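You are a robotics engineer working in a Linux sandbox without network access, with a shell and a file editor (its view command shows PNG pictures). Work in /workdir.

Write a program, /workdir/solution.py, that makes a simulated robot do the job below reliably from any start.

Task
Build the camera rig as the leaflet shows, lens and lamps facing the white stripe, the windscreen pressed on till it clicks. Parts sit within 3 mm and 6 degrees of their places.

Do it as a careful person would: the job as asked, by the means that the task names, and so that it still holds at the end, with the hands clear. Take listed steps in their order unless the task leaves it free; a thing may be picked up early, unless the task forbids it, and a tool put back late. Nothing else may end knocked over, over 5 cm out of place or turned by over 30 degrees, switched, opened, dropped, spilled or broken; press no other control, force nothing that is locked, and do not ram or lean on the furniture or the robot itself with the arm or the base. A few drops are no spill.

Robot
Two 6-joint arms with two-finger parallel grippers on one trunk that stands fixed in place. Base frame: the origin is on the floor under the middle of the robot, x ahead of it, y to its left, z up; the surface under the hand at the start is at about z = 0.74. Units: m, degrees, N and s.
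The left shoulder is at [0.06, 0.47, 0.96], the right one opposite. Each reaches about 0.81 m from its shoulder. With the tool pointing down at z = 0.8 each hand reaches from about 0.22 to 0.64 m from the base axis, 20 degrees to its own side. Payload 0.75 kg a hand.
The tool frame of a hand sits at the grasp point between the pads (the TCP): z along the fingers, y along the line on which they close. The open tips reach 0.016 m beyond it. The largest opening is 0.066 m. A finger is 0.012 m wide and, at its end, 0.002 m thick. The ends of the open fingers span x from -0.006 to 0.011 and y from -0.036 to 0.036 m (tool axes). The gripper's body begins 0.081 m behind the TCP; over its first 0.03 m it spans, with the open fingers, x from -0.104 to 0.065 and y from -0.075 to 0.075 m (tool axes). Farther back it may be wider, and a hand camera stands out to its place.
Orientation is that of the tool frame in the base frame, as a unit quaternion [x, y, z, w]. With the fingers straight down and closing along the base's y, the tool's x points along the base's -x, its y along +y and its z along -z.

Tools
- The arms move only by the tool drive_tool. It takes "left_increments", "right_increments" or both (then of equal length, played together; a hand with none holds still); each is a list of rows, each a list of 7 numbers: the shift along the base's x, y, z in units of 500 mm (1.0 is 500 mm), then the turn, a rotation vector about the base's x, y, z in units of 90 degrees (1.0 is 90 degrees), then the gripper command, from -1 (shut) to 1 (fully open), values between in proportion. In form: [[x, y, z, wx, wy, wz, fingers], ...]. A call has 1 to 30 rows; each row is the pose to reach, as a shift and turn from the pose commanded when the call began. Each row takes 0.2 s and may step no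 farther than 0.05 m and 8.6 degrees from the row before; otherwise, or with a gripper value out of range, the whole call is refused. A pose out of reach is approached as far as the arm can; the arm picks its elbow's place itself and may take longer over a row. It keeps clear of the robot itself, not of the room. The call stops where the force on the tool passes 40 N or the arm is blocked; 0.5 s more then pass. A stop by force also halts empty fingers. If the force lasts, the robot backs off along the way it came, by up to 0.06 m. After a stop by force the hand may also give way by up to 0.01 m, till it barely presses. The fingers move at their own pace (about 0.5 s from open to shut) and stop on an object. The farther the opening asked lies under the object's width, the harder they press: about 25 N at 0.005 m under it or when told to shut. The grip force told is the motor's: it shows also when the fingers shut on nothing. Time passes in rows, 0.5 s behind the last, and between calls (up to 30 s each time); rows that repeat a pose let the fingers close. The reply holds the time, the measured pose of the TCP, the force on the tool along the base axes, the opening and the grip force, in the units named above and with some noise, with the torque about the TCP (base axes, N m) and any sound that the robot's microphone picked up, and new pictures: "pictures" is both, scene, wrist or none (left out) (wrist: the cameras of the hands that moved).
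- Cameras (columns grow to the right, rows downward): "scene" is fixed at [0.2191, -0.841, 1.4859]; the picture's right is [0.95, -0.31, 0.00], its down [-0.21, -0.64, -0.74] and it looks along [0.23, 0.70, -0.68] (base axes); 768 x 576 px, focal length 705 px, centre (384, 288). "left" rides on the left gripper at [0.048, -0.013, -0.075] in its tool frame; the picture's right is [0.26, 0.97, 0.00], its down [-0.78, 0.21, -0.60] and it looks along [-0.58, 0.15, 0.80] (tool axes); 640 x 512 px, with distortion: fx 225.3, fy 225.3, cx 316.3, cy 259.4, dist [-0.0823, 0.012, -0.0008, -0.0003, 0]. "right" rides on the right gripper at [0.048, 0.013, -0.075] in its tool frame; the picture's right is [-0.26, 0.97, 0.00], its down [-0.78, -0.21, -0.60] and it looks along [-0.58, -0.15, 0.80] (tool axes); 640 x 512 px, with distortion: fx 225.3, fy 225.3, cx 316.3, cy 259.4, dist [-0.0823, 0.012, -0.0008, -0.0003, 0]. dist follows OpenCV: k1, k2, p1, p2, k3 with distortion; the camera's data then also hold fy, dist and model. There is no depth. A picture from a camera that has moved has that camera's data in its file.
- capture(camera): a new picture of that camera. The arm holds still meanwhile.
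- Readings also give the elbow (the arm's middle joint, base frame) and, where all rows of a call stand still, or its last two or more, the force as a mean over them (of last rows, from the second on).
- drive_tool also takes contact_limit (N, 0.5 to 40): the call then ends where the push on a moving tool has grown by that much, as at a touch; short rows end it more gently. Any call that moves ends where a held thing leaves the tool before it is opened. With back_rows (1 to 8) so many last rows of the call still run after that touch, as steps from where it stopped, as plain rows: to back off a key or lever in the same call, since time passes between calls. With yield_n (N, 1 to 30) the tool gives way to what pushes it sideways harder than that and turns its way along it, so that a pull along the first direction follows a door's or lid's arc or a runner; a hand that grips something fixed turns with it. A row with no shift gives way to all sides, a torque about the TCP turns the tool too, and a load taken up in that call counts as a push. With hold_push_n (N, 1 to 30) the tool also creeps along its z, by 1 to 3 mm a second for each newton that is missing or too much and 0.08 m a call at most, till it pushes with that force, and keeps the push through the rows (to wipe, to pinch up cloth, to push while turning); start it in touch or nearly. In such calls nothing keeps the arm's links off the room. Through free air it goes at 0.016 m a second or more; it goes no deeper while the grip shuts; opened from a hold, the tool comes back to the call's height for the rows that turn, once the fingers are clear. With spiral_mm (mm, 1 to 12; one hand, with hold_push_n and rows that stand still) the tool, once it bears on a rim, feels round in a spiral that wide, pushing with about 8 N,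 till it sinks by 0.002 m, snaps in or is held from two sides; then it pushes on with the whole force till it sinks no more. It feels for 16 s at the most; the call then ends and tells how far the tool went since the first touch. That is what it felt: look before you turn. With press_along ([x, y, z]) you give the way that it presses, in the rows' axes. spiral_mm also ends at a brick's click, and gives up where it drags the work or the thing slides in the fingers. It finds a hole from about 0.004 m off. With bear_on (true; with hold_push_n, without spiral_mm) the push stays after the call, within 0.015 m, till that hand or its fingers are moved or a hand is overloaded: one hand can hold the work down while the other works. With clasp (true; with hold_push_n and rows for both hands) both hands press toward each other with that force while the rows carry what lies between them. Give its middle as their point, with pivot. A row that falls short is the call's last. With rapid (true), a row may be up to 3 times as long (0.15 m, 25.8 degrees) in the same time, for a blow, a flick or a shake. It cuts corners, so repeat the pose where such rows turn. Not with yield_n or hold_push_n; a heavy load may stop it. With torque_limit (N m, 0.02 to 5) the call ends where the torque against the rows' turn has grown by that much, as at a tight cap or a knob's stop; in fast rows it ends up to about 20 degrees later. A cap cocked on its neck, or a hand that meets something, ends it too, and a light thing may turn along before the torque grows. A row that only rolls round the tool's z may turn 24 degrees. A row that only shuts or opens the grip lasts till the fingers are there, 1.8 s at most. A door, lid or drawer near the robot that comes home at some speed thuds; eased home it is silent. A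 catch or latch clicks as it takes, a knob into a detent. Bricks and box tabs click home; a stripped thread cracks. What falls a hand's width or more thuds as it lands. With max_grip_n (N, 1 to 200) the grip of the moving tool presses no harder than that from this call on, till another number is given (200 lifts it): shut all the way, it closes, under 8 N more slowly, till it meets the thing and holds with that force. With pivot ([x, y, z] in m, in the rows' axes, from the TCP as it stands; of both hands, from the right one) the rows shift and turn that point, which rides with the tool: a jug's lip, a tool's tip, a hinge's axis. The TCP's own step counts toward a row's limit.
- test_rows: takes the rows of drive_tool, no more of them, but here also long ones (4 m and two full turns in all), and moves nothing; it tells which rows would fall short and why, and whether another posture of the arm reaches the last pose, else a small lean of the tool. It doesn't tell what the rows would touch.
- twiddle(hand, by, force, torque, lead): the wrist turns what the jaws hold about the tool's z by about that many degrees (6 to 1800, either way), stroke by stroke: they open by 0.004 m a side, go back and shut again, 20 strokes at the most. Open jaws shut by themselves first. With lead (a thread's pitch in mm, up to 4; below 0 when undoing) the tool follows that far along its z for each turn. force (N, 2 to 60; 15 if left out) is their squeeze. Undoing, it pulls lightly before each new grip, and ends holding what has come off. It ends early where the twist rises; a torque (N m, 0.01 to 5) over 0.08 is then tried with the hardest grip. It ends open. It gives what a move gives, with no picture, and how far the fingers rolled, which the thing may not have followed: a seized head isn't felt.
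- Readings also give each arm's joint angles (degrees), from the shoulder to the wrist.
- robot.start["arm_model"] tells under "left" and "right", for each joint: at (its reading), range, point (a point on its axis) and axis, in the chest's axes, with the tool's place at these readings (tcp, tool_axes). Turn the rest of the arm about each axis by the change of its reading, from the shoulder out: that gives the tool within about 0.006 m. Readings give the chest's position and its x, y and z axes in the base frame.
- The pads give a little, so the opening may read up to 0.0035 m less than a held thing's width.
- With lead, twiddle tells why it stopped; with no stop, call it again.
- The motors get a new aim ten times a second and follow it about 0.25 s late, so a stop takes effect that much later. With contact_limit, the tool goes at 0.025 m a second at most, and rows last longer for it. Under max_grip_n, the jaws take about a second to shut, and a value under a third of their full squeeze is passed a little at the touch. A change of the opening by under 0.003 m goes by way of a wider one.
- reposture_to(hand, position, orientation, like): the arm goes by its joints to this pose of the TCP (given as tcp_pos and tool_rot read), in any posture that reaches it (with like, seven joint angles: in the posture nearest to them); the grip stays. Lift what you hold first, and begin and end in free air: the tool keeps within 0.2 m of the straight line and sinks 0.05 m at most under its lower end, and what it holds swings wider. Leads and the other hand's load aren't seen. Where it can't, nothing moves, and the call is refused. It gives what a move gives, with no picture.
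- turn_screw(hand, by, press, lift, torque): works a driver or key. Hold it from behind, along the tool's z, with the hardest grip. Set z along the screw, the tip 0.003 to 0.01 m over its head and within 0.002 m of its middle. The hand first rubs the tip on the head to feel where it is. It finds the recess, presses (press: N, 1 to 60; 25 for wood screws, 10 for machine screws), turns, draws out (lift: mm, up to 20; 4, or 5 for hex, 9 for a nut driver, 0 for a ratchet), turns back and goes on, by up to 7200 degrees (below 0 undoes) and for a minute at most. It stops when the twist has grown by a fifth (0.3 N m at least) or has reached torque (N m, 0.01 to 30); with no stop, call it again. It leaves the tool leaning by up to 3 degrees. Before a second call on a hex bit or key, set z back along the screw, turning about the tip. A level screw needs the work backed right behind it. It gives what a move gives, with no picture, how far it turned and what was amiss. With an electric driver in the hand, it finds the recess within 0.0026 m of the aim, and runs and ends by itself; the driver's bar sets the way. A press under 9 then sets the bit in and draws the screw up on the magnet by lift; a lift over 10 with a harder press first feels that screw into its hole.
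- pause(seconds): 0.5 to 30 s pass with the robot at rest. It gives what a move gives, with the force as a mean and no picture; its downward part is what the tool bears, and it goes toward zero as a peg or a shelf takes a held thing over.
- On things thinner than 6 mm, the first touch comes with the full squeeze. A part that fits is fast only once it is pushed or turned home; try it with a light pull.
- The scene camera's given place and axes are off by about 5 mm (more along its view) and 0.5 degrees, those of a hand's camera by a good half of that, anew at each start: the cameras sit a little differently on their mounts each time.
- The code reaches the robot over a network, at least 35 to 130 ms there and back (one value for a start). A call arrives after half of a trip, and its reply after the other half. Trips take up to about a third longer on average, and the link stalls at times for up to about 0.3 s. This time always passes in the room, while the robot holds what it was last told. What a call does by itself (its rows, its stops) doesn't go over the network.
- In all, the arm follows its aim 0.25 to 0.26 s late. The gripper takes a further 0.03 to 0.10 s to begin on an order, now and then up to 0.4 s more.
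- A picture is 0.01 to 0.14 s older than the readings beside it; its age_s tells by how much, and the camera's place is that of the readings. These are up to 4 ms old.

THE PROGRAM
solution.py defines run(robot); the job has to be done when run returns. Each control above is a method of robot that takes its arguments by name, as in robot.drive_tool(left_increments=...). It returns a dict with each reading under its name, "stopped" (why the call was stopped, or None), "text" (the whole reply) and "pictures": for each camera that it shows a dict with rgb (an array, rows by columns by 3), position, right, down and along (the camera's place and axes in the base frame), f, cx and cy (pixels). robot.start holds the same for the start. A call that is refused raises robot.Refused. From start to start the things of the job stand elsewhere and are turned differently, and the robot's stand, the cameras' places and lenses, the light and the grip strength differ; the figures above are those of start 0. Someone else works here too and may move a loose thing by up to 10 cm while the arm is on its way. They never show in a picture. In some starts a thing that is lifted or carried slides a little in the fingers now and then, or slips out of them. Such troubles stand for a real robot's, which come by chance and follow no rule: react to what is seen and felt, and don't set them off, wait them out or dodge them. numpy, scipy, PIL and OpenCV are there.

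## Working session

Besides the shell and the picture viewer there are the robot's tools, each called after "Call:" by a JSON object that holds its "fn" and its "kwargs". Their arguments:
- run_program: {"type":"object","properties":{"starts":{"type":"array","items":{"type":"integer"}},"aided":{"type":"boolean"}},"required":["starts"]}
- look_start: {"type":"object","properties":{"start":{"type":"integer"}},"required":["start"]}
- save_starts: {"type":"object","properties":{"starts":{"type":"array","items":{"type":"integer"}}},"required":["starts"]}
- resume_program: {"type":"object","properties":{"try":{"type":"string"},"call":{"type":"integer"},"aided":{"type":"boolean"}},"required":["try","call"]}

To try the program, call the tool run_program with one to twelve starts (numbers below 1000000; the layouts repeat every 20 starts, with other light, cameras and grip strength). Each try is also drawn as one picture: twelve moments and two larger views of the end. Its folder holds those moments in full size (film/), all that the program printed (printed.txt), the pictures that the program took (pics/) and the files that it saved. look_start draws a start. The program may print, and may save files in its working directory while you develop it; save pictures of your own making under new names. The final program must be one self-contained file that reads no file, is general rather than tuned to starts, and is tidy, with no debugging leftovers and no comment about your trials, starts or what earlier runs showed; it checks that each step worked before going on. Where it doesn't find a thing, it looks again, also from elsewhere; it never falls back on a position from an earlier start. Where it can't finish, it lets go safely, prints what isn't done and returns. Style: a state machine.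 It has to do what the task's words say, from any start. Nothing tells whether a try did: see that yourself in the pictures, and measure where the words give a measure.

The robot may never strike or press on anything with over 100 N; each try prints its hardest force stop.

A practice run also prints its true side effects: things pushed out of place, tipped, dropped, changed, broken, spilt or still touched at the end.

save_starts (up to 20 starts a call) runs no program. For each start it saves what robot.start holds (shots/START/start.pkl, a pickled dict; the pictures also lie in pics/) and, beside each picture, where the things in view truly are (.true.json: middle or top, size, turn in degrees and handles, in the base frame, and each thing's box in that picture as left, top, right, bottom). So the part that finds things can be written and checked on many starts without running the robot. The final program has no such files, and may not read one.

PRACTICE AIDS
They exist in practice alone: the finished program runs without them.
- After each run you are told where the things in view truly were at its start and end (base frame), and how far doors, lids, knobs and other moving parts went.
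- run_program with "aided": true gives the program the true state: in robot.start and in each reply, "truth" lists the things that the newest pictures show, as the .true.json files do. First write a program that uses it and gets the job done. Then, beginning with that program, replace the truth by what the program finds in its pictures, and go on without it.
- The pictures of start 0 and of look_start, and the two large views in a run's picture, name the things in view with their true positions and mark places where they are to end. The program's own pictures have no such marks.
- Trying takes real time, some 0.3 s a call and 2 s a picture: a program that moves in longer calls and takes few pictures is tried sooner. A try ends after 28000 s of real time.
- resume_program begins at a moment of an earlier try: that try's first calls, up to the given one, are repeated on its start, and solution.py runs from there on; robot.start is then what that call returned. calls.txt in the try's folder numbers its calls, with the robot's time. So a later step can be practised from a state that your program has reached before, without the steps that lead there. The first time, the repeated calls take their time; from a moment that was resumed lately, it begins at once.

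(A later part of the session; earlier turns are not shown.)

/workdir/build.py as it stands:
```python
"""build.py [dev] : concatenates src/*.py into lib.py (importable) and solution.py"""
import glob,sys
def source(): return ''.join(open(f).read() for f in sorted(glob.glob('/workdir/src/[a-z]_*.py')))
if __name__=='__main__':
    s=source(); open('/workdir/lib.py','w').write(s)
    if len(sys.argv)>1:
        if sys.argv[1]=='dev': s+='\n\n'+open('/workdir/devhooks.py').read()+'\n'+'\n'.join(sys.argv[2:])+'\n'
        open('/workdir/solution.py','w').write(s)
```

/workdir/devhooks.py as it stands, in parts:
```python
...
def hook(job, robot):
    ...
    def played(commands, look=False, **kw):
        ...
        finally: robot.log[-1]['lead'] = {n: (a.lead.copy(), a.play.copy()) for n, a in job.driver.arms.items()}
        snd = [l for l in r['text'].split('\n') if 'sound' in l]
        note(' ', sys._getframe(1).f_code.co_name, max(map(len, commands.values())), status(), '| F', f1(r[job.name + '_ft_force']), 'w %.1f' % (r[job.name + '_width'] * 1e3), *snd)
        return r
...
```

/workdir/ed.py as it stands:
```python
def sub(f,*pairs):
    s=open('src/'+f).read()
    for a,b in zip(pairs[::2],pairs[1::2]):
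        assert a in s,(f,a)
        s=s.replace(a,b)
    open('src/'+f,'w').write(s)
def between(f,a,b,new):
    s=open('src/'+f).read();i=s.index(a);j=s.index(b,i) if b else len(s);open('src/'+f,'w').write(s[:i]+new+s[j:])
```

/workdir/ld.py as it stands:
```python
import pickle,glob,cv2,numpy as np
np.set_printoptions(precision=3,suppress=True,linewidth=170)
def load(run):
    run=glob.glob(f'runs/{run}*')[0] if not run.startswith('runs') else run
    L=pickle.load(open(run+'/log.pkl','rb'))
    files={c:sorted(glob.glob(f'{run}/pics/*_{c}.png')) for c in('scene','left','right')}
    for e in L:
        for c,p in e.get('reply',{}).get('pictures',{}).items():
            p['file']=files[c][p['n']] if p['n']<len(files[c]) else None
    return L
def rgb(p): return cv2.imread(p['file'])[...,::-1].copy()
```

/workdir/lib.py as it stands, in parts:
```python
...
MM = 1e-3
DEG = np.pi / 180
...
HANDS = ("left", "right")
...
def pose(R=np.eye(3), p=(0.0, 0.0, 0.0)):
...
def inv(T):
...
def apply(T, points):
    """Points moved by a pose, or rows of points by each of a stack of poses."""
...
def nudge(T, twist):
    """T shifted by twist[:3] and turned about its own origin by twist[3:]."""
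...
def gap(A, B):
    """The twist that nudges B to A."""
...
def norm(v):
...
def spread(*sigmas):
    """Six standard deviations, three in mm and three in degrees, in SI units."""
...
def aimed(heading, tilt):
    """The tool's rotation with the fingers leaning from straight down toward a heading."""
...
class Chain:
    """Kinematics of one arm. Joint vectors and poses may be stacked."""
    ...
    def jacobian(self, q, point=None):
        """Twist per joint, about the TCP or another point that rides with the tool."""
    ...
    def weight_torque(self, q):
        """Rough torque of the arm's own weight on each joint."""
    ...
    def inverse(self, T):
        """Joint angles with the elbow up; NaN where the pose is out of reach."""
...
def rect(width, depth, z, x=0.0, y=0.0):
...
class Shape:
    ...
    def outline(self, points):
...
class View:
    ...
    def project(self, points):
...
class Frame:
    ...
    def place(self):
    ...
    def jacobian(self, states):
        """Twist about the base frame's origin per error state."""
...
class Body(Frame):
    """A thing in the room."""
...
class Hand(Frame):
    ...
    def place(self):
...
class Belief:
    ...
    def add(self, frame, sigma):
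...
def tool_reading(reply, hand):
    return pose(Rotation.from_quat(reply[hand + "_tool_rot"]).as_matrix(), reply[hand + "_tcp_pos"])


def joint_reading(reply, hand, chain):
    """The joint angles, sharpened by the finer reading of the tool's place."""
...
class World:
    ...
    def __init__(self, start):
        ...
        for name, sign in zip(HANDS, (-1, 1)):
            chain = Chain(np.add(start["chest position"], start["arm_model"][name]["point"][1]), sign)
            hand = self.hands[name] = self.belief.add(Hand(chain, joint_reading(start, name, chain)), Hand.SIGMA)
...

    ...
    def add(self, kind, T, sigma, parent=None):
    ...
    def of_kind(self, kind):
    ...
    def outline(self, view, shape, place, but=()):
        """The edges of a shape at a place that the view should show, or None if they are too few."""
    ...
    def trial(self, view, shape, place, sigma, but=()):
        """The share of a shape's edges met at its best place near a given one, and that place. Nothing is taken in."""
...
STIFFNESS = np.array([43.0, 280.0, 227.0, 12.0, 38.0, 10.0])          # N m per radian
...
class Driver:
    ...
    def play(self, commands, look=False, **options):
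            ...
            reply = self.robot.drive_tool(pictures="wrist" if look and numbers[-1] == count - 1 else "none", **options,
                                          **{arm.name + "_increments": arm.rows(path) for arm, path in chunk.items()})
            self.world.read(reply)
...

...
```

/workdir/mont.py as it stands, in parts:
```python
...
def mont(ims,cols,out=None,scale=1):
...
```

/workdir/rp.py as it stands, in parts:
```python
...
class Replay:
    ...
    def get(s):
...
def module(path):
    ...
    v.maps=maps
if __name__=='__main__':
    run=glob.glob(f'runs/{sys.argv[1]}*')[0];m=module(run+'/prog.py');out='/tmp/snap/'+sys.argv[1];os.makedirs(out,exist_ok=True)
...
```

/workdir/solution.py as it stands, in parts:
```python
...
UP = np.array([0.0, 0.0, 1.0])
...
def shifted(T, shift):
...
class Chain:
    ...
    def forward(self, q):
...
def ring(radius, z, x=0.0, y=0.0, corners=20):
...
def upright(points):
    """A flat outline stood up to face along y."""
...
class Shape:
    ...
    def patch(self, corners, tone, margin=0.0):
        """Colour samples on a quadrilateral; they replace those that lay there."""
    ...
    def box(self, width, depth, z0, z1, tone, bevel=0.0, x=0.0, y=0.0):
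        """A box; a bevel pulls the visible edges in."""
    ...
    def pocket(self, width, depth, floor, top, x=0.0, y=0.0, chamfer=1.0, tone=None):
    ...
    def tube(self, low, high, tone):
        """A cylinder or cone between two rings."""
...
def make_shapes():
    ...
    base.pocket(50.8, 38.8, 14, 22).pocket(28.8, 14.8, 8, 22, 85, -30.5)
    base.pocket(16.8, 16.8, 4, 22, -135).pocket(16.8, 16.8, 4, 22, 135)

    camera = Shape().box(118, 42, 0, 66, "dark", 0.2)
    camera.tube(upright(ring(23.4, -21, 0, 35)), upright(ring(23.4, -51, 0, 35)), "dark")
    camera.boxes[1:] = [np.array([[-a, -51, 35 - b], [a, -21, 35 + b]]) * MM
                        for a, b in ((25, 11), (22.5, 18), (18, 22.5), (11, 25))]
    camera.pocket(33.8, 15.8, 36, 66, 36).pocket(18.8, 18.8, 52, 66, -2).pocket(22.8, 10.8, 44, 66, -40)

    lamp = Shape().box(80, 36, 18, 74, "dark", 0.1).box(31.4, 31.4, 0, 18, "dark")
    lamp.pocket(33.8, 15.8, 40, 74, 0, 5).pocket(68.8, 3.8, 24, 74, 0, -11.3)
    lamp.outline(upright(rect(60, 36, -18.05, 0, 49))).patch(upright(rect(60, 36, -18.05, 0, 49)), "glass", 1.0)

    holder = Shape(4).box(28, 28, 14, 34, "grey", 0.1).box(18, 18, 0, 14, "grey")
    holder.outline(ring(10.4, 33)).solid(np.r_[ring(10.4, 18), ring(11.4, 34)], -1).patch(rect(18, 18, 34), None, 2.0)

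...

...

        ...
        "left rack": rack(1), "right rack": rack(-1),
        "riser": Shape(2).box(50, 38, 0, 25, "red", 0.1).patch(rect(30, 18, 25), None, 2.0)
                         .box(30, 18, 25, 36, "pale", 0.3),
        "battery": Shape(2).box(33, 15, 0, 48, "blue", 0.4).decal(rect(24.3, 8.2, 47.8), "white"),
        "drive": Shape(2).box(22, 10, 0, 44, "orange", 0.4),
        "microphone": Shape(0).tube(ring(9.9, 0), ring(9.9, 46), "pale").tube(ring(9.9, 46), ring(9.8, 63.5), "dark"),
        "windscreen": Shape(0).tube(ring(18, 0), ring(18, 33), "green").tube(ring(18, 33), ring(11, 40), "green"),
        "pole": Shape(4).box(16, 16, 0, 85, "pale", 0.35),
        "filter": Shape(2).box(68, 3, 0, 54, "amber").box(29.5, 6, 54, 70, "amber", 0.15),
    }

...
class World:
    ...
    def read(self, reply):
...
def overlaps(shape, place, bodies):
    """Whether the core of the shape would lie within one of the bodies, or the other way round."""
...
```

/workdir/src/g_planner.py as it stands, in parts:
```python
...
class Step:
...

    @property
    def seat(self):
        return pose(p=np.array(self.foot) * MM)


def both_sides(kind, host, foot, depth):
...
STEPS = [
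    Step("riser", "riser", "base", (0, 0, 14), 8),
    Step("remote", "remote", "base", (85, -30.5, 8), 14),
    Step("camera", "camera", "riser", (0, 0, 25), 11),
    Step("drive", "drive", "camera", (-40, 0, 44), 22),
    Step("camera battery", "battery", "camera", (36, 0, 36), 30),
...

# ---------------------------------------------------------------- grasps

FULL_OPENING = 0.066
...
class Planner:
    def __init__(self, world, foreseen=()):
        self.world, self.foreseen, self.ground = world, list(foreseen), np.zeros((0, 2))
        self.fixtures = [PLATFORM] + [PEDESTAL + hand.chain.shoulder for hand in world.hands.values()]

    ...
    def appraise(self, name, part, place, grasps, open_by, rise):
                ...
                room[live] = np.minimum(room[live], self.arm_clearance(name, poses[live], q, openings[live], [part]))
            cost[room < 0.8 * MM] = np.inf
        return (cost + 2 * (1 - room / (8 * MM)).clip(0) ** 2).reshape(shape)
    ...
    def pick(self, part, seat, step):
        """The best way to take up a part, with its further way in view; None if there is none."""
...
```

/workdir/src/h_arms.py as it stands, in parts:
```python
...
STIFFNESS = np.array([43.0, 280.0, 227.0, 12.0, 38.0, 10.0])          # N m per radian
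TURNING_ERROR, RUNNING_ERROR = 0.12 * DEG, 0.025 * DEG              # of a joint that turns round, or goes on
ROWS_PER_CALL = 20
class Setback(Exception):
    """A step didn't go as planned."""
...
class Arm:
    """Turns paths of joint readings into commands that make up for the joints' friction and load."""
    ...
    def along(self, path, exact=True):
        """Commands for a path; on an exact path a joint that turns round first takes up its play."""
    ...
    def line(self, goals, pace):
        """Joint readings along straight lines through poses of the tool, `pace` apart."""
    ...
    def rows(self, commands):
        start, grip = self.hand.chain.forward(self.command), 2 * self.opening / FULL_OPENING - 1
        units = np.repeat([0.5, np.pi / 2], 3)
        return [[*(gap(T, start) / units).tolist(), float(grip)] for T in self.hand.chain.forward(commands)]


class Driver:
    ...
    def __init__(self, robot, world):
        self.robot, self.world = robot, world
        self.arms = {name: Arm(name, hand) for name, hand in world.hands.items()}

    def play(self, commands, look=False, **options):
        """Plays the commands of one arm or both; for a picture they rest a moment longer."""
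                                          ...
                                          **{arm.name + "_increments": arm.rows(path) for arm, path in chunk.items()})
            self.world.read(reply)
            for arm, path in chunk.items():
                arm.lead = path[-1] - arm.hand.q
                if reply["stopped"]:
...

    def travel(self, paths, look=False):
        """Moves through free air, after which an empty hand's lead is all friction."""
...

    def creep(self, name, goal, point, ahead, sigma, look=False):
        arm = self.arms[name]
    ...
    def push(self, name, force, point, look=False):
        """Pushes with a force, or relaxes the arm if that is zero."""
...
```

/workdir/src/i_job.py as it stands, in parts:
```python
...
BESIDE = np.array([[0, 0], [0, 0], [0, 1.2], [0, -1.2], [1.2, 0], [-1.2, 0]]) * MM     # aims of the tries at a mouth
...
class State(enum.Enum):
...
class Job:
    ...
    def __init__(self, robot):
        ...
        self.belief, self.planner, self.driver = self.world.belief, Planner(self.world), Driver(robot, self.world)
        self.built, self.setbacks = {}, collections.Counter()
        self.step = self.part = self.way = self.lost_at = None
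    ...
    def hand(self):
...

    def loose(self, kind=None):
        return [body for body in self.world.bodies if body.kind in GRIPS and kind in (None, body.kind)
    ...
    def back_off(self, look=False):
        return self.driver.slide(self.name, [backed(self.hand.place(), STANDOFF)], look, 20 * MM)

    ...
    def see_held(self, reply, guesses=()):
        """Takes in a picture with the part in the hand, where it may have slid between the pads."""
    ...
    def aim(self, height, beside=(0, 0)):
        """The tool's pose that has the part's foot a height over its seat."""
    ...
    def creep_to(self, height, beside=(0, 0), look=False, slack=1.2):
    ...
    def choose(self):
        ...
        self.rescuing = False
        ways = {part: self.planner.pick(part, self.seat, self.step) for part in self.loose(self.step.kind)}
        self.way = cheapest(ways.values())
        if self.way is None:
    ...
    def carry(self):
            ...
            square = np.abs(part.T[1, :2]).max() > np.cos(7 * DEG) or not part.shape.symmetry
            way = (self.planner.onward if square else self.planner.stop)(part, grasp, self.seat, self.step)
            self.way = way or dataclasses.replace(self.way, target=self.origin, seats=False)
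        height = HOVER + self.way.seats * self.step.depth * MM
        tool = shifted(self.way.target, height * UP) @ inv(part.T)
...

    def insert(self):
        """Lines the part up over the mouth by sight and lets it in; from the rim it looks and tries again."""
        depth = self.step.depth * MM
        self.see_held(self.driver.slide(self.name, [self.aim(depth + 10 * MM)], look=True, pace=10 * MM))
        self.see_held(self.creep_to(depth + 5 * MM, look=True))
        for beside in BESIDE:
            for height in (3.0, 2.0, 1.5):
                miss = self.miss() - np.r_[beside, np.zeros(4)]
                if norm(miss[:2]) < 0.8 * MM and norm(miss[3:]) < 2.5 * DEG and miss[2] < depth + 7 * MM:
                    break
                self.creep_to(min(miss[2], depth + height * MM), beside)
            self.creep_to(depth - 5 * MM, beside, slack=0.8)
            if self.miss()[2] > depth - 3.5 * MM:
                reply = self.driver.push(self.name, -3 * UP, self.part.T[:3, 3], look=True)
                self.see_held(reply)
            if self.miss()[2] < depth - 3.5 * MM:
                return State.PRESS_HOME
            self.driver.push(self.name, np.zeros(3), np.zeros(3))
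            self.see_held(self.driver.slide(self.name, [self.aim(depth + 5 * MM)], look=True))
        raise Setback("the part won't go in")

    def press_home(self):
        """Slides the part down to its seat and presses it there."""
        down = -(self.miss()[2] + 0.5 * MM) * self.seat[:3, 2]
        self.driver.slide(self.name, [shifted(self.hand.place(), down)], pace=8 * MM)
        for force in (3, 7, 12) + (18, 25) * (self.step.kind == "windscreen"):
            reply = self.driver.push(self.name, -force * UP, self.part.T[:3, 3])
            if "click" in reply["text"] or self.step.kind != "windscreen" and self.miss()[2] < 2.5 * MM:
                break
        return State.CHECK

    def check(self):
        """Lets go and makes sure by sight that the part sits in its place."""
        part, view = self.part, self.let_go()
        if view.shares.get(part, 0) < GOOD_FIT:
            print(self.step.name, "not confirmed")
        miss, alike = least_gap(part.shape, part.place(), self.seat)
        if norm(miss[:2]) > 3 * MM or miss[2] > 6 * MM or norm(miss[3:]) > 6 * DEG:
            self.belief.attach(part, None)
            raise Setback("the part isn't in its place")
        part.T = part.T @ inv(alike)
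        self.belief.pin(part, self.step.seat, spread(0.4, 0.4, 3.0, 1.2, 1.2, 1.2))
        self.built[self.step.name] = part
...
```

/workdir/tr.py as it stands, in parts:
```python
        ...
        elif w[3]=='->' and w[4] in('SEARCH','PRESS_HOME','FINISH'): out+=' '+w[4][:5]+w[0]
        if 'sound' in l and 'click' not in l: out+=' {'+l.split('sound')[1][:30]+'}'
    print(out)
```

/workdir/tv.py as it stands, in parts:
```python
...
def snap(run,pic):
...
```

```bash
cd /workdir && export OMP_NUM_THREADS=1 OPENBLAS_NUM_THREADS=1 && cat > sv2.py <<'E'
"""sv2.py RUN size zoom pics : crops round the seat's mouth"""
from tv import *
import sys
ims=[];size,z=int(sys.argv[2]),int(sys.argv[3])
for n in sys.argv[4:]:
    d=snap(sys.argv[1],n.rstrip('-'));W,v,s=d['world'],d['view'],d['step'];kw=dict(mask=False,bodies=[Body('drive',pose(p=(9,9,9)))]) if n[-1]=='-' else {}
    p=apply(d['built'][s.host].place()@s.seat,np.array([[0,0,s.depth*MM]]))
    c=v.project(apply(inv(v.camera.place()),p))[0].round().astype(int).clip(size//2,np.array(v.size)-size//2)
    ims.append(draw(W,v,(c[0]-size//2,c[1]-size//2,c[0]+size//2,c[1]+size//2),z,**kw));cv2.putText(ims[-1],n,(4,14),0,.5,(0,255,255),1)
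mont(ims,min(len(ims),max(1,1290//ims[0].shape[1])),'v/a.png')
E
python sv2.py 013 64 5 r62 r62- l17 l17- r71 r71- r9- r47-
```

```text
(no output)
```

View /workdir/v/a.png

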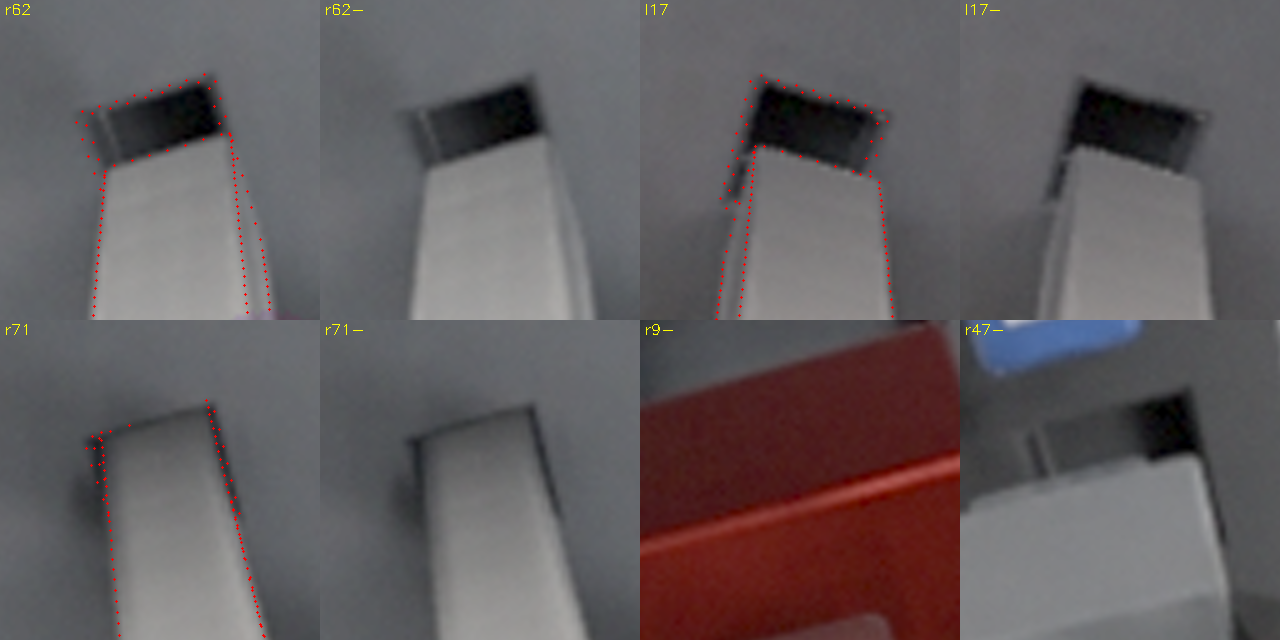

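```bash
cd /workdir && export OMP_NUM_THREADS=1 OPENBLAS_NUM_THREADS=1 && cat > u2.py <<'E'
from tv import *
ims=[]
for n in ('r24','r25','r28','r40'):
    d=snap('013',n);W,v=d['world'],d['view'];b=W.of_kind('camera')[0];T=inv(v.camera.place())@b.place()
    c=v.project(apply(T,np.array([[-.003,0,.06]])))[0].round().astype(int);s=32;z=5
    im=draw(W,v,None,z,mask=False,bodies=[Body('drive',pose(p=(9,9,9)))])
    for zz,col in ((52,(0,0,255)),(56,(0,255,0))):
        for u in (v.project(apply(T,rect(18.8,18.8,zz,-3)*MM))+.5)*z-.5: cv2.circle(im,tuple(int(x) for x in u),2,col,-1)
    ims.append(im[(c[1]-s)*z:(c[1]+s)*z,(c[0]-s)*z:(c[0]+s)*z])
mont(ims,4,'v/a.png')
E
python u2.py
```

```text
(no output)
```

View /workdir/v/a.png

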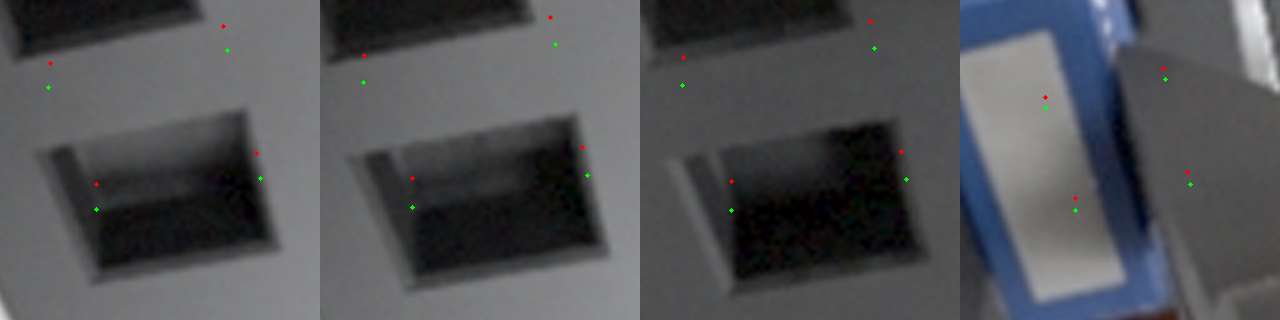

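```bash
cd /workdir && python - <<'E'
from ld import load
L=load('runs/013_start63')
print([k for k in L[143]['reply'] if not k.startswith(('left','right'))], L[143]['reply'].get('heard'))
import collections
print(collections.Counter(l for e in L if 'reply' in e for l in e['reply'].get('text','').split('\n') if not l.startswith(('left','right','chest','clock'))).most_common(8))
E
python tr.py 013 43 59 | cut -c1-110; python tr.py 013 210 221 | cut -c1-110
```

```text
['stopped', 'text', 'clock', 'chest position', 'chest axes', 'heard', 'truth', 'pictures'] snap
[('taken', 1), ('heard: snap', 1)]
43 99 travel 19 tool 0.1 -1.1 -60.9 1.3 -2.2 0.5 | F 2.7 2.4 -1.0 w 55.4
43 99 see r23 tool 0.3 -0.7 -60.5 1.4 -2.3 0.3 | ris76 cam71
44 102 slide 7 tool 1.6 0.5 -9.6 -0.4 0.1 -0.1 | F 0.4 0.8 1.9 w 55.4
44 102 see r24 tool 1.2 0.7 -9.4 -0.2 0.1 -0.1 | cam74
45 104 creep 2 tool 0.5 1.1 -0.4 -0.7 0 0.2 | F -0.8 0.1 1.4 w 55.4
45 104 approach -> GRASP
46 105 grip 2 tool 0.8 1.0 0.1 -0.6 0 0.2 | F 0.9 -0.2 7.2 w 41.8
47 107 slide 6 inhand -0.8 0 -0.1 0 0 0 | F -0.3 0.4 -6.7 w 41.8
47 107 see r25 inhand -1.0 -0.3 -0.2 0.4 -0.1 0.4 | ris77 cam77
47 107 grasp -> CARRY
48 110 travel 10 miss -0.3 1.7 30.4 0.4 -0.7 0.2 | F -0.2 1.6 -1.5 w 41.8
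48 110 see r26 miss -0.6 2.0 29.5 0.1 -0.7 0 | cam68
48 110 carry -> INSERT
49 112 slide 3 miss -0.1 -2.1 19.0 -0.4 -0.2 0.1 | F 5.6 5.0 -3.9 w 41.8
49 112 see r27 miss -0.3 -2.2 19.4 -0.4 -0.3 0 | cam68
50 114 creep 2 miss 0.3 -0.8 14.6 -0.4 0 0 | F -3.4 -2.7 -2.9 w 41.8
50 114 see r28 miss 0.3 -1.1 14.6 -0.4 0 -0.1 | cam68
51 115 creep 1 miss 1.4 -1.9 12.9 -0.6 -0.3 -0.1 | F -4.9 -5.4 -3.4 w 41.8
52 116 creep 1 miss 0.8 1.8 12.7 -0.3 0.1 -0.1 | F -0.6 -1.0 -2.5 w 41.8
53 116 creep 1 miss -0.2 1.6 12.9 -0.4 0.3 -0.2 | F -0.6 0.5 -1.9 w 41.8
54 117 creep 2 miss -0.4 -0.2 6.1 -0.8 0.3 0.4 | F -0.6 -2.2 -2.0 w 41.8
54 117 insert -> PRESS_HOME
55 118 slide 1 miss -1.5 0.3 2.1 -0.6 0.5 0.5 | F 0.5 0.2 -1.9 w 41.8
56 119 push 1 miss -1.4 0.2 1.5 -0.3 0.2 0.7 | F -2.4 -2.1 9.2 w 41.8
56 119 press_home -> CHECK
57 120 push 1 miss -1.3 0.2 1.4 -0.3 -0.2 0.7 | F -1.9 -2.1 4.1 w 41.8
58 121 grip 2 seat -1.3 0.2 1.4 -0.3 -0.2 0.7 | F -1.2 -0.3 1.1 w 51.0
59 122 slide 5 seat -1.3 0.2 1.4 -0.3 -0.2 0.7 | F 0.5 0.4 -2.8 w 51.0
59 122 see r29 seat -1.1 0 1.1 -2.5 -0.7 0.7 | cam62
59 122 check -> CHOOSE
59 122 == drive drive right cost 1.6 seats lean 20>20 w 10
210 378 grip 2 tool 0.3 0.3 0.5 -0.1 -0.3 -0.5 | F 0.6 1.7 5.0 w 35.4
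211 380 slide 6 inhand 0 0 -0.6 0 0.3 0 | F 0.1 -0.2 -4.1 w 35.4
211 380 see l23 inhand 0.1 -0.1 -0.7 0.2 0.4 0.4 | lam78
211 380 grasp -> CARRY
212 384 travel 14 miss -0.7 -1.8 22.7 -2.3 -0.5 -0.4 | F -6.0 5.6 -2.6 w 35.4
212 384 see l24 miss -0.3 -1.2 22.2 -2.0 -0.6 -0.5 | win35 lam74
212 384 carry -> INSERT
213 386 slide 3 miss -0.3 0.1 23.6 -0.1 0.2 -0.1 | F 7.7 -7.7 -1.5 w 35.4
213 386 see l25 miss -0.7 0.1 23.6 -0.2 0.3 -0.3 | win32 lam75
214 388 creep 1 miss 0.3 0.5 24.1 0 0.1 -0.3 | F 4.4 -3.3 -0.9 w 35.4
214 388 see l26 miss 0.4 0.4 24.0 0 0.2 -0.3 | win34 lam75
215 389 creep 1 miss 0 -0.2 17.8 0 0.2 -0.1 | F 6.5 -5.3 -1.0 w 35.4
216 390 creep 3 miss -0.2 -0.5 11.7 0.1 0.2 0.1 | F 0.9 -0.2 0.4 w 35.4
216 390 insert -> PRESS_HOME
217 391 slide 2 miss -0.5 -0.6 1.2 0.3 0.2 0.2 | F 1.0 0.4 0.8 w 35.4
218 392 push 1 miss -1.5 0.7 0 -0.2 -0.5 0.2 | F -3.5 3.4 9.4 w 35.4
218 392 press_home -> CHECK
219 392 push 1 miss -0.7 1.7 0 -0.5 -1.3 0.2 | F -5.2 4.1 3.7 w 35.4
220 394 grip 2 seat -0.7 1.7 0 -0.5 -1.3 0.2 | F -4.1 5.0 -0.1 w 44.5
221 395 slide 5 seat -0.7 1.7 0 -0.5 -1.3 0.2 | F 0 -0.9 -1.7 w 44.5
221 395 see l27 seat -1.0 1.7 1.1 -0.4 0 0.1 | win32 lam78
221 395 check -> CHOOSE
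221 395 == right lamp lamp right cost 0.1 seats lean 10>12 w 36
```

```bash
cd /workdir && cat > js.py <<'E'
"""js.py RUN... : fits the sag of the joints"""
from tv import *
import sys
np.set_printoptions(precision=2,suppress=True,linewidth=150)
def data(run,h):
    d=glob.glob(f'runs/{run}*')[0];L=load(d);st=L[0]['reply']
    ch=Chain(np.add(st["chest position"],st["arm_model"][h]["point"][1]),-1 if h=='left' else 1)
    C=pose(aimed(0,0),st[h+'_tcp_pos']);units=np.repeat([.5,np.pi/2],3);out=[];q0=joint_reading(st,h,ch)
    for i,e in enumerate(L[1:],1):
        rows=e['kw'].get(h+'_increments')
        if not rows or 'reply' not in e: continue
        if e['reply']['stopped']: break
        C=nudge(C,np.array(rows[-1][:6])*units);q=joint_reading(e['reply'],h,ch)
        if len(rows)>5: out.append((q,ch.inverse(C)-q,e['lead'][h][1],np.abs(q-q0)>1*DEG,e['reply'][h+'_width'] if rows[-1][6]<-.99 else 0))
        q0=q
    return ch,out
if __name__=='__main__':
  for run in sys.argv[1:]:
    for h in HANDS:
        ch,D=data(run,h);A=[];b=[];J_=[]
        for q,lead,play,moved,w in D:
            if w: continue
            Ji=np.linalg.inv(ch.jacobian(q));g=ch.weight_torque(q)
            for j in np.flatnonzero(moved):
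                e=np.eye(6)[j];A.append(np.r_[Ji[j,:3]*MM,e*g[j]*DEG,e*play[j],e*DEG]);b.append(lead[j]);J_.append(j)
        A=np.array(A);b=np.array(b);J_=np.array(J_);lam=np.r_[[.02]*3,[.02]*6,[.02]*6,[.3]*6]*DEG
        x=np.linalg.solve(A.T@A+np.diag(lam**2),A.T@b);r=(b-A@x)/DEG
        print(run,h,len(D),'start',x[:3],'sag deg/Nm',x[3:9],'play',x[9:15],'const',x[15:],'rms',np.array([r[J_==j].std() for j in range(6)]))
        for q,lead,play,moved,w in D:
            if w:
                r=lead-np.linalg.inv(ch.jacobian(q))[:,:3]@x[:3]*MM-x[3:9]*ch.weight_torque(q)*DEG-x[9:15]*play-x[15:]*DEG
                u=ch.jacobian(q)[2]/STIFFNESS;print('%.0f:%.1f'%(w*1e3,(r*moved)@u/(u*moved@u+1e-12)),end=' ')
        print()
print(ch.weight_torque(np.array([[-8,-30,120,0,80,0],[45,43,55,0,77,0],[30,10,120,20,45,90]])*DEG), 1/STIFFNESS/DEG)
E
python js.py 013 011 010
```

```text
013 left 65 start [ 0.2  -0.73 -5.34] sag deg/Nm [ 0.   -0.2  -0.   -0.76 -0.54 -9.31] play [0.86 1.1  1.2  0.49 1.03 1.5 ] const [ 0.03  0.42 -0.21 -0.26 -0.09  0.35] rms [0.16 0.16 0.18 0.15 0.25 0.35]
18:-0.4 18:-1.4 15:-1.6 15:-1.1 35:0.4 35:-0.1 32:0.1 32:0.5 32:-0.3 32:-1.8 32:0.4 32:-1.3 32:-0.5 32:-0.3 32:0.6 32:1.1 32:-0.5 32:-2.2 32:0.3 32:-0.1 32:0.6 32:-0.8 32:-0.1 32:-0.5 32:0.3 32:-4.1 32:0.0 32:-0.6 Traceback (most recent call last):
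  File "/workdir/js.py", line 20, in <module>
    ch,D=data(run,h);A=[];b=[];J_=[]
         ~~~~^^^^^^^
  File "/workdir/js.py", line 14, in data
    if len(rows)>5: out.append((q,ch.inverse(C)-q,e['lead'][h][1],np.abs(q-q0)>1*DEG,e['reply'][h+'_width'] if rows[-1][6]<-.99 else 0))
                                                  ~^^^^^^^^
KeyError: 'lead'
```

```bash
cd /workdir && sed -i "s/if len(rows)>5: out/if len(rows)>5 and 'lead' in e: out/" js.py && python js.py 013 011 2>&1 | cut -c1-330; python - <<'E'
from ld import load
L=load('runs/013_start63')
print([(i,e['call'],list(e['kw'])) for i,e in enumerate(L) if 'lead' not in e][:8])
E
```

```text
013 left 65 start [ 0.2  -0.73 -5.34] sag deg/Nm [ 0.   -0.2  -0.   -0.76 -0.54 -9.31] play [0.86 1.1  1.2  0.49 1.03 1.5 ] const [ 0.03  0.42 -0.21 -0.26 -0.09  0.35] rms [0.16 0.16 0.18 0.15 0.25 0.35]
18:-0.4 18:-1.4 15:-1.6 15:-1.1 35:0.4 35:-0.1 32:0.1 32:0.5 32:-0.3 32:-1.8 32:0.4 32:-1.3 32:-0.5 32:-0.3 32:0.6 32:1.1 32:-0.5 32:-2.2 32:0.3 32:-0.1 32:0.6 32:-0.8 32:-0.1 32:-0.5 32:0.3 32:-4.1 32:0.0 32:-0.6 
013 right 54 start [ 0.53 -0.56 -5.83] sag deg/Nm [ 0.   -0.18  0.1   0.15  0.04  4.59] play [0.78 1.04 1.23 0.71 0.98 1.01] const [ 0.25  0.4  -0.67 -0.21 -0.1   0.7 ] rms [0.12 0.2  0.27 0.24 0.27 0.24]
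38:1.7 38:-0.6 27:-1.3 27:-0.5 42:2.1 42:1.9 9:-2.9 9:0.6 14:-3.3 14:0.2 27:-1.5 27:-0.5 35:-0.8 35:1.2 15:-2.9 15:0.0 35:0.9 35:0.2 
011 left 6 start [ 0.52 -0.43 -4.84] sag deg/Nm [ 0.   -0.18 -0.04 -0.58 -0.17  1.12] play [1.33 1.02 1.14 0.47 0.95 1.46] const [ 0.02  0.36 -0.06 -0.17 -0.02  0.36] rms [0.21 0.11 0.05 0.19 0.09 0.25]

011 right 21 start [ 0.5   0.21 -4.82] sag deg/Nm [ 0.   -0.2   0.08 -0.54 -0.3   6.44] play [0.7  0.98 0.99 0.7  1.43 1.68] const [ 0.2   0.44 -0.25 -0.28 -0.35  0.55] rms [0.11 0.18 0.25 0.17 0.22 0.25]
37:1.7 37:-0.3 27:-1.6 27:0.1 
[[ 0.    2.19  4.22  0.    0.25  0.  ]
 [ 0.    9.22  4.11 -0.    0.17 -0.  ]
 [ 0.    5.4   3.12 -0.09  0.05  0.01]] [1.33 0.2  0.25 4.77 1.51 5.73]
[(0, 'start', []), (2, 'capture', ['camera']), (60, 'drive_tool', ['pictures', 'right_increments']), (66, 'drive_tool', ['pictures', 'right_increments'])]
```

```bash
cd /workdir && export OMP_NUM_THREADS=1 OPENBLAS_NUM_THREADS=1 && cat > u3.py <<'E'
"""u3.py RUN : low shares of things, with sample counts and distances"""
from tv import *
import sys,re
fs=sorted(glob.glob(f'/tmp/snap/{sys.argv[1]}/[lr][0-9]*.pkl'),key=os.path.getmtime);n=0;S=[]
for f in fs:
    pic=os.path.basename(f)[:-4];d=snap(sys.argv[1],pic);W,v=d['world'],d['view']
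    for b,s in v.shares.items():
        if b not in W.bodies: continue
        o=W.outline(v,b.shape,b.place(),[b]);n+=1
        if o is None: continue
        S.append((s,len(o.points),norm(o.pivot)))
        if s<.45: print('%s:%s%d/n%d/%.0fcm'%(pic,b.kind[:3],100*s,len(o.points),100*norm(o.pivot)),end=' ')
S=np.array(S);print('\n',n,[np.percentile(S[(S[:,1]>a)&(S[:,1]<=b),0],[1,5,25,50]).round(2) for a,b in((0,25),(25,50),(50,100),(100,9999))])
E
python u3.py 013
```

```text
l12:hol41/n119/12cm r65:win31/n15/19cm r68:win33/n16/20cm r69:win28/n16/20cm r70:win43/n20/20cm r71:win24/n73/21cm l24:win35/n132/20cm l25:win32/n134/19cm l26:win34/n136/19cm l27:win32/n128/21cm r74:pol40/n23/21cm r78:bat43/n13/20cm l86:bat42/n66/12cm l87:lam44/n433/15cm l91:lam38/n433/15cm l93:bat25/n12/12cm l94:bat14/n62/12cm l96:bat40/n71/12cm 
 1353 [array([0.31, 0.53, 0.75, 0.82]), array([0.62, 0.7 , 0.74, 0.81]), array([0.45, 0.63, 0.74, 0.81]), array([0.44, 0.64, 0.74, 0.81])]
```

```bash
cd /workdir && export OMP_NUM_THREADS=1 OPENBLAS_NUM_THREADS=1 && cat > sv3.py <<'E'
"""sv3.py RUN kind[index] size zoom pics : crops round a thing; prints its best local fit"""
from tv import *
import sys
ims=[];size,z=int(sys.argv[3]),int(sys.argv[4]);k=sys.argv[2];i=0
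if k[-1].isdigit(): k,i=k[:-1],int(k[-1])
for n in sys.argv[5:]:
    d=snap(sys.argv[1],n.rstrip('-'));W,v=d['world'],d['view'];b=W.of_kind(k)[i];kw=dict(mask=False,bodies=[Body('drive',pose(p=(9,9,9)))]) if n[-1]=='-' else {}
    ims.append(crop(W,v,b,size,z,**kw));cv2.putText(ims[-1],n,(4,14),0,.5,(0,255,255),1)
    s,p=W.trial(v,b.shape,b.place(),spread(4,3),[b]);print(n,'%.2f'%s,(gap(inv(b.place())@p,np.eye(4))*U).round(1),'T',(b.T[:3,3]*1e3).round(1))
mont(ims,min(len(ims),max(1,1290//ims[0].shape[1])),'v/a.png')
E
python sv3.py 013 windscreen 106 3 r58 r71 l24 l27
```

```text
r58 0.71 [-0.3 -0.3  1.7  0.8  0.3  0.7] T [ 0.8  0.1 38.6]
r71 0.96 [-0.2 -0.3  2.1  0.8 -0.1  0.1] T [ 0.2 -0.1 38. ]
l24 0.89 [ 1.1 -0.1  1.8  0.5  0.6 -0.8] T [ 0.2 -0.1 38. ]
l27 0.88 [ 0.9  0.4  2.1  0.6  0.4 -0.5] T [ 0.2 -0.1 37.9]
```

View /workdir/v/a.png

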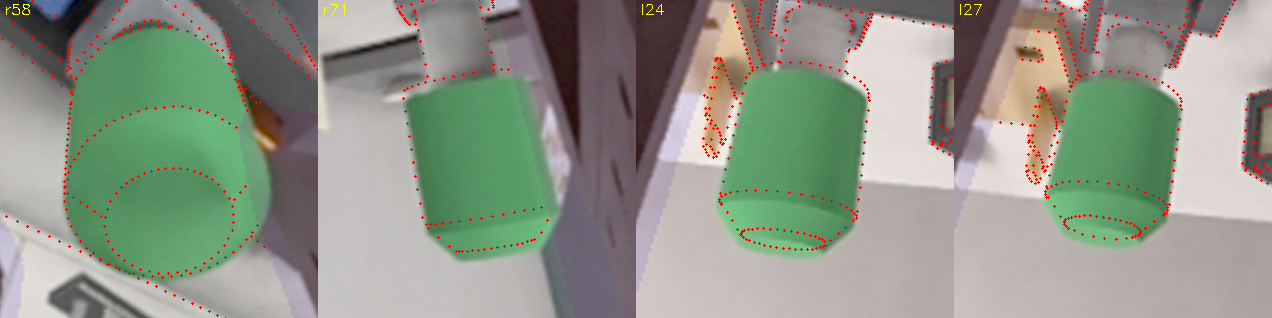

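```bash
cd /workdir && export OMP_NUM_THREADS=1 OPENBLAS_NUM_THREADS=1 && cat > u4.py <<'E'
from tv import *
import sys
d=snap(sys.argv[1],sys.argv[2])
for n,b in d['built'].items(): print(n,(gap(b.T,np.eye(4))*U).round(1),'z %.1f'%((b.place()[2,3]-.74)*1e3))
E
python u4.py 013 l40
```

```text
base [ 448.4  -54.9  739.8   -0.1    0.1 -102.6] z -0.2
riser [-0.1  0.3 14.1  0.8 -0.2 -0.1] z 14.0
remote [ 84.9 -30.    9.    0.   -0.4  -0.7] z 8.9
camera [ 0.1  0.8 25.6 -0.3  0.1  1. ] z 39.6
drive [-40.7  -0.1  44.3  -1.7   1.9  -1.3] z 83.8
camera battery [36.1  0.3 36.9  0.  -0.  -0. ] z 76.5
holder [-3.  -0.3 56.2 -0.2  0.2  0.3] z 95.8
microphone [-0.7  0.2 17.3  0.  -0.6  0.2] z 113.0
windscreen [ 0.  -0.  38.8 -0.4  0.7 -0. ] z 151.8
left pole [-135.    -0.1    7.     0.2   -0.8    0.6] z 6.8
right pole [135.2  -0.2   8.2  -0.1   0.6   1.2] z 8.1
left lamp [-0.1  0.  70.1 -0.4  0.6 -0.3] z 76.9
right lamp [-0.1  0.1 68.9  0.4 -0.8  0.7] z 77.0
```

```bash
cd /workdir && export OMP_NUM_THREADS=1 OPENBLAS_NUM_THREADS=1 && python - <<'E'
from ed import *
sub('b_shapes.py','.pocket(18.8, 18.8, 52, 66, -2).','.pocket(18.8, 18.8, 56, 66, -3).',
 'lamp.pocket(33.8, 15.8, 40, 74, 0, 5).pocket(68.8, 3.8, 24, 74, 0, -11.3)','lamp.pocket(33.8, 15.8, 44, 74, 0, 5).pocket(68.8, 3.8, 24, 74, 0, -11.5)',
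 'box(50, 38, 0, 25, "red", 0.1).patch(rect(30, 18, 25), None, 2.0)','box(50, 38, 0, 26, "red", 0.1).patch(rect(30, 18, 26), None, 2.0)',
 '.box(30, 18, 25, 36, "pale", 0.3)','.box(30, 18, 26, 36, "pale", 0.1)',
 'upright(ring(23.4, -21, 0, 35)), upright(ring(23.4, -51, 0, 35))','upright(ring(24, -21, 0, 35)), upright(ring(24, -51, 0, 35))',
 'box(28, 28, 14, 34, "grey", 0.1).box(18, 18, 0, 14, "grey")','box(28, 28, 13, 34, "grey", 0.1).box(18, 18, 0, 13.3, "grey", 0.3)',
 'ring(10.4, 18)','ring(10.4, 17)',
 'tube(ring(9.9, 0), ring(9.9, 46), "pale").tube(ring(9.9, 46), ring(9.8, 63.5), "dark")','tube(ring(10, 0), ring(10, 46), "pale").tube(ring(10, 46), ring(10, 64), "dark")',
 '.box(29.5, 6, 54, 70, "amber", 0.15)','.box(29.5, 6, 54, 70, "amber", 0.3)',
 'pocket(16.8, 16.8, 4, 22, -135).pocket(16.8, 16.8, 4, 22, 135)','pocket(16.8, 16.8, 6, 22, -135).pocket(16.8, 16.8, 6, 22, 135)')
between('g_planner.py','    Step("camera", "camera"','# ---------------------------------------------------------------- grasps','''    Step("camera", "camera", "riser", (0, 0, 26), 10),
    Step("drive", "drive", "camera", (-40, 0, 44), 22),
    Step("camera battery", "battery", "camera", (36, 0, 36), 30),
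    Step("holder", "holder", "camera", (-3, 0, 56), 10),
    Step("microphone", "microphone", "holder", (0, 0, 17), 17),
    Step("windscreen", "windscreen", "microphone", (0, 0, 40), 24),
    *both_sides("pole", "base", (135, 0, 6), 16),
    *both_sides("lamp", "pole", (0, 0, 70), 15),
    *both_sides("battery", "lamp", (0, 5, 44), 30),
    *both_sides("filter", "lamp", (0, -11.5, 24), 50)]


''')
sub('g_planner.py','''    def __init__(self, world, foreseen=()):
        self.world, self.foreseen, self.ground = world, list(foreseen), np.zeros((0, 2))
''','''    def __init__(self, world, foreseen=(), margin=2 * MM):
        self.world, self.foreseen, self.margin, self.ground = world, list(foreseen), margin, np.zeros((0, 2))
''','cost[room < 0.8 * MM] = np.inf','cost[room < self.margin] = np.inf')
sub('h_arms.py','''        start, grip = self.hand.chain.forward(self.command), 2 * self.opening / FULL_OPENING - 1
        units = np.repeat([0.5, np.pi / 2], 3)
        return [[*(gap(T, start) / units).tolist(), float(grip)] for T in self.hand.chain.forward(commands)]
''','''        """The rows of a drive, raised by what the shoulder sags under the arm's weight."""
        chain, q = self.hand.chain, np.r_[[self.command], commands]
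        start, *tools = chain.forward(q - SAG * chain.weight_torque(q) + SAG_AT_REST)
        units, grip = np.repeat([0.5, np.pi / 2], 3), 2 * self.opening / FULL_OPENING - 1
        return [[*(gap(T, start) / units).tolist(), float(grip)] for T in tools]
''','TURNING_ERROR, RUNNING','SAG, SAG_AT_REST = np.array([[0, 0.19, 0, 0, 0, 0], [0, 0.4, -0.25, 0, 0, 0]]) * DEG     # per N m, and without load\nTURNING_ERROR, RUNNING',
'''        self.arms = {name: Arm(name, hand) for name, hand in world.hands.items()}
''','''        self.arms = {name: Arm(name, hand) for name, hand in world.hands.items()}
        self.heard = ""
''','''            self.world.read(reply)
''','''            self.world.read(reply)
            self.heard += f" {reply.get('heard') or ''}"
''')
between('h_arms.py','    def travel(self, paths','    def creep(','''    def travel(self, paths, look=False, exact=False):
        """Moves through free air, after which the lead is all friction."""
        reply = self.play({name: self.arms[name].along(path, exact) for name, path in paths.items()}, look)
        for name in paths:
            self.arms[name].lead = self.arms[name].play.copy()
        return reply

    def glide(self, name, goals, look=False, pace=15 * MM):
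        """Moves along straight lines that end in free air."""
        return self.travel({name: self.arms[name].line(goals, pace)}, look, exact=True)

    def slide(self, name, goals):
        """Moves slowly along straight lines that end in touch."""
        arm = self.arms[name]
        return self.play({name: arm.along(arm.line(goals, 8 * MM))})

''')
s=open('src/i_job.py').read()
s=s.replace('self.driver.slide(','self.driver.glide(')
open('src/i_job.py','w').write(s)
sub('i_job.py','''self.driver.glide(self.name, [shifted(self.way.target, h * UP) @ inv(part.T) for h in (12 * MM, -2 * MM)], pace=9 * MM)''',
 '''self.driver.slide(self.name, [shifted(self.way.target, h * UP) @ inv(part.T) for h in (12 * MM, -2 * MM)])''',
 '''            way = (self.planner.onward if square else self.planner.stop)(part, grasp, self.seat, self.step)
            self.way = way or dataclasses.replace(self.way, target=self.origin, seats=False)
''','''            way = (self.lenient.onward if square else self.lenient.stop)(part, grasp, self.seat, self.step)
            self.setbacks[self.step] += way is None or way.seats < self.way.seats
            self.way = way or dataclasses.replace(self.way, target=self.origin, seats=False)
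''','''        self.built, self.setbacks''','''        self.lenient = Planner(self.world, margin=-0.5 * MM)        # for a part that is in the hand already
        self.built, self.setbacks''')
between('i_job.py','    def insert(self):','    def check(self):','''    def insert(self):
        """Lines the part up over the mouth by sight and lets it in; from the rim it looks and tries again."""
        depth = self.step.depth * MM
        inside = max(depth - 6 * MM, depth / 2)
        self.driver.heard = ""
        self.see_held(self.driver.glide(self.name, [self.aim(depth + 10 * MM)], look=True, pace=10 * MM))
        self.see_held(self.creep_to(depth + 5 * MM, look=True))
        for beside in BESIDE:
            for height in (3.5, 3.0, 2.5):
                miss = self.miss() - np.r_[beside, np.zeros(4)]
                if norm(miss[:2]) < 0.8 * MM and norm(miss[3:]) < 2.5 * DEG and miss[2] < depth + 7 * MM:
                    break
                self.creep_to(min(miss[2], depth + height * MM), beside)
            self.creep_to(inside - 1.5 * MM, beside, slack=0.8)
            if self.sink(3, inside):
                return State.PRESS_HOME
            self.see_held(self.driver.push(self.name, np.zeros(3), np.zeros(3), look=True))
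            if self.miss()[2] < inside:
                return State.PRESS_HOME
            self.see_held(self.driver.glide(self.name, [self.aim(depth + 5 * MM)], look=True))
        raise Setback("the part won't go in")

    def sink(self, force, height):
        """Pushes the part on for as long as it yields. Tells whether it has got below a height over its seat."""
        before = np.inf
        while height < self.miss()[2] < before - 0.8 * MM:
            before = self.miss()[2]
            self.driver.push(self.name, -force * UP, self.part.T[:3, 3])
        return self.miss()[2] <= height

    def press_home(self):
        """Slides the part down to its seat and presses it there; the windscreen has to click."""
        self.driver.slide(self.name, [shifted(self.hand.place(), -self.miss()[2] * self.seat[:3, 2])])
        for force in (3, 7, 12, 17):
            self.driver.push(self.name, -force * UP, self.part.T[:3, 3])
            if self.clicked if self.step.kind == "windscreen" else self.sink(force, 2.5 * MM) or force > 5:
                break
        return State.CHECK

''')
sub('i_job.py','''    def loose(self''','''    @property
    def clicked(self):
        return "snap" in self.driver.heard or "click" in self.driver.heard

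    def loose(self''','miss[2] > 6 * MM or','miss[2] > 4.5 * MM or','spread(0.4, 0.4, 3.0, 1.2, 1.2, 1.2))','spread(0.4, 0.4, 3.0 if part.kind == "filter" else 0.4, 0.6, 0.6, 1.2))',
'''        ways = {part: self.planner.pick(part, self.seat, self.step) for part in self.loose(self.step.kind)}
''','''        parts = self.loose(self.step.kind)
        parts = [part for part in parts if overlaps(part.shape, self.seat, [part])] or parts
        ways = {part: self.planner.pick(part, self.seat, self.step) or self.lenient.pick(part, self.seat, self.step)
                for part in parts}
''')
s=open('devhooks.py').read()
s=s.replace("snd = [l for l in r['text'].split('\\n') if 'sound' in l]","snd = ['sound ' + r['heard']] if r.get('heard') else []")
open('devhooks.py','w').write(s)
s=open('tr.py').read()
s=s.replace("if 'sound' in l and 'click' not in l:","if 'sound' in l:")
open('tr.py','w').write(s)
E
cat > smoke.py <<'E'
"""smoke.py RUN lastcall : replays a run's replies into the current solution.py, only to catch exceptions"""
import sys,os,glob
from rp import *
m=module('/workdir/solution.py');R=Replay(glob.glob(f'runs/{sys.argv[1]}*')[0],int(sys.argv[2]))
for e in R.L:
    for p in e.get('reply',{}).get('pictures',{}).values(): p['file']='/workdir/'+p['file'] if p['file'] else None
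os.makedirs('/tmp/smoke',exist_ok=True);os.chdir('/tmp/smoke')
try: m.run(R)
except End: pass
print(''.join(open('trace.txt').readlines()[-3:]))
E
python build.py dev "MAX_CLOCK=850" && python smoke.py 013 20; python p1.py 2>&1 | tail -25 | cut -c1-220
```

```text
Traceback (most recent call last):
  File "/workdir/solution.py", line 2247, in run
    try: job.run()
         ~~~~~~~^^
  File "/workdir/solution.py", line 1824, in run
    state = getattr(self, state.name.lower())()
  File "/workdir/solution.py", line 2215, in wrapped
    try: r = f()
             ~^^
  File "/workdir/solution.py", line 2118, in insert
    self.see_held(self.driver.push(self.name, np.zeros(3), np.zeros(3), look=True))
    ~~~~~~~~~~~~~^^^^^^^^^^^^^^^^^^^^^^^^^^^^^^^^^^^^^^^^^^^^^^^^^^^^^^^^^^^^^^^^^^
  File "/workdir/solution.py", line 1937, in see_held
    view = self.see(reply)
  File "/workdir/solution.py", line 2238, in seen
    v = see(reply, *a, **kw)
  File "/workdir/solution.py", line 1860, in see
    view = self.world.view(name, reply["pictures"][name], calibrate)
                                 ~~~~~~~~~~~~~~~~~^^^^^^
KeyError: 'right'

clock 59 calls 20 real 27 cpu 28 {'riser': 0}
18 57   creep 2 miss -0.5 0.3 4.6 1.2 1.0 -1.1 | F 0.2 -0.7 3.4 w 37.6
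19 58   push 2 miss -0.7 0.3 4.6 1.6 0.8 -0.9 | F 0.9 0.5 5.7 w 37.6
20 59   push 1 miss -0.8 0.4 4.5 1.7 0.7 -1.0 | F -0.6 -1.7 0.4 w 37.6
```

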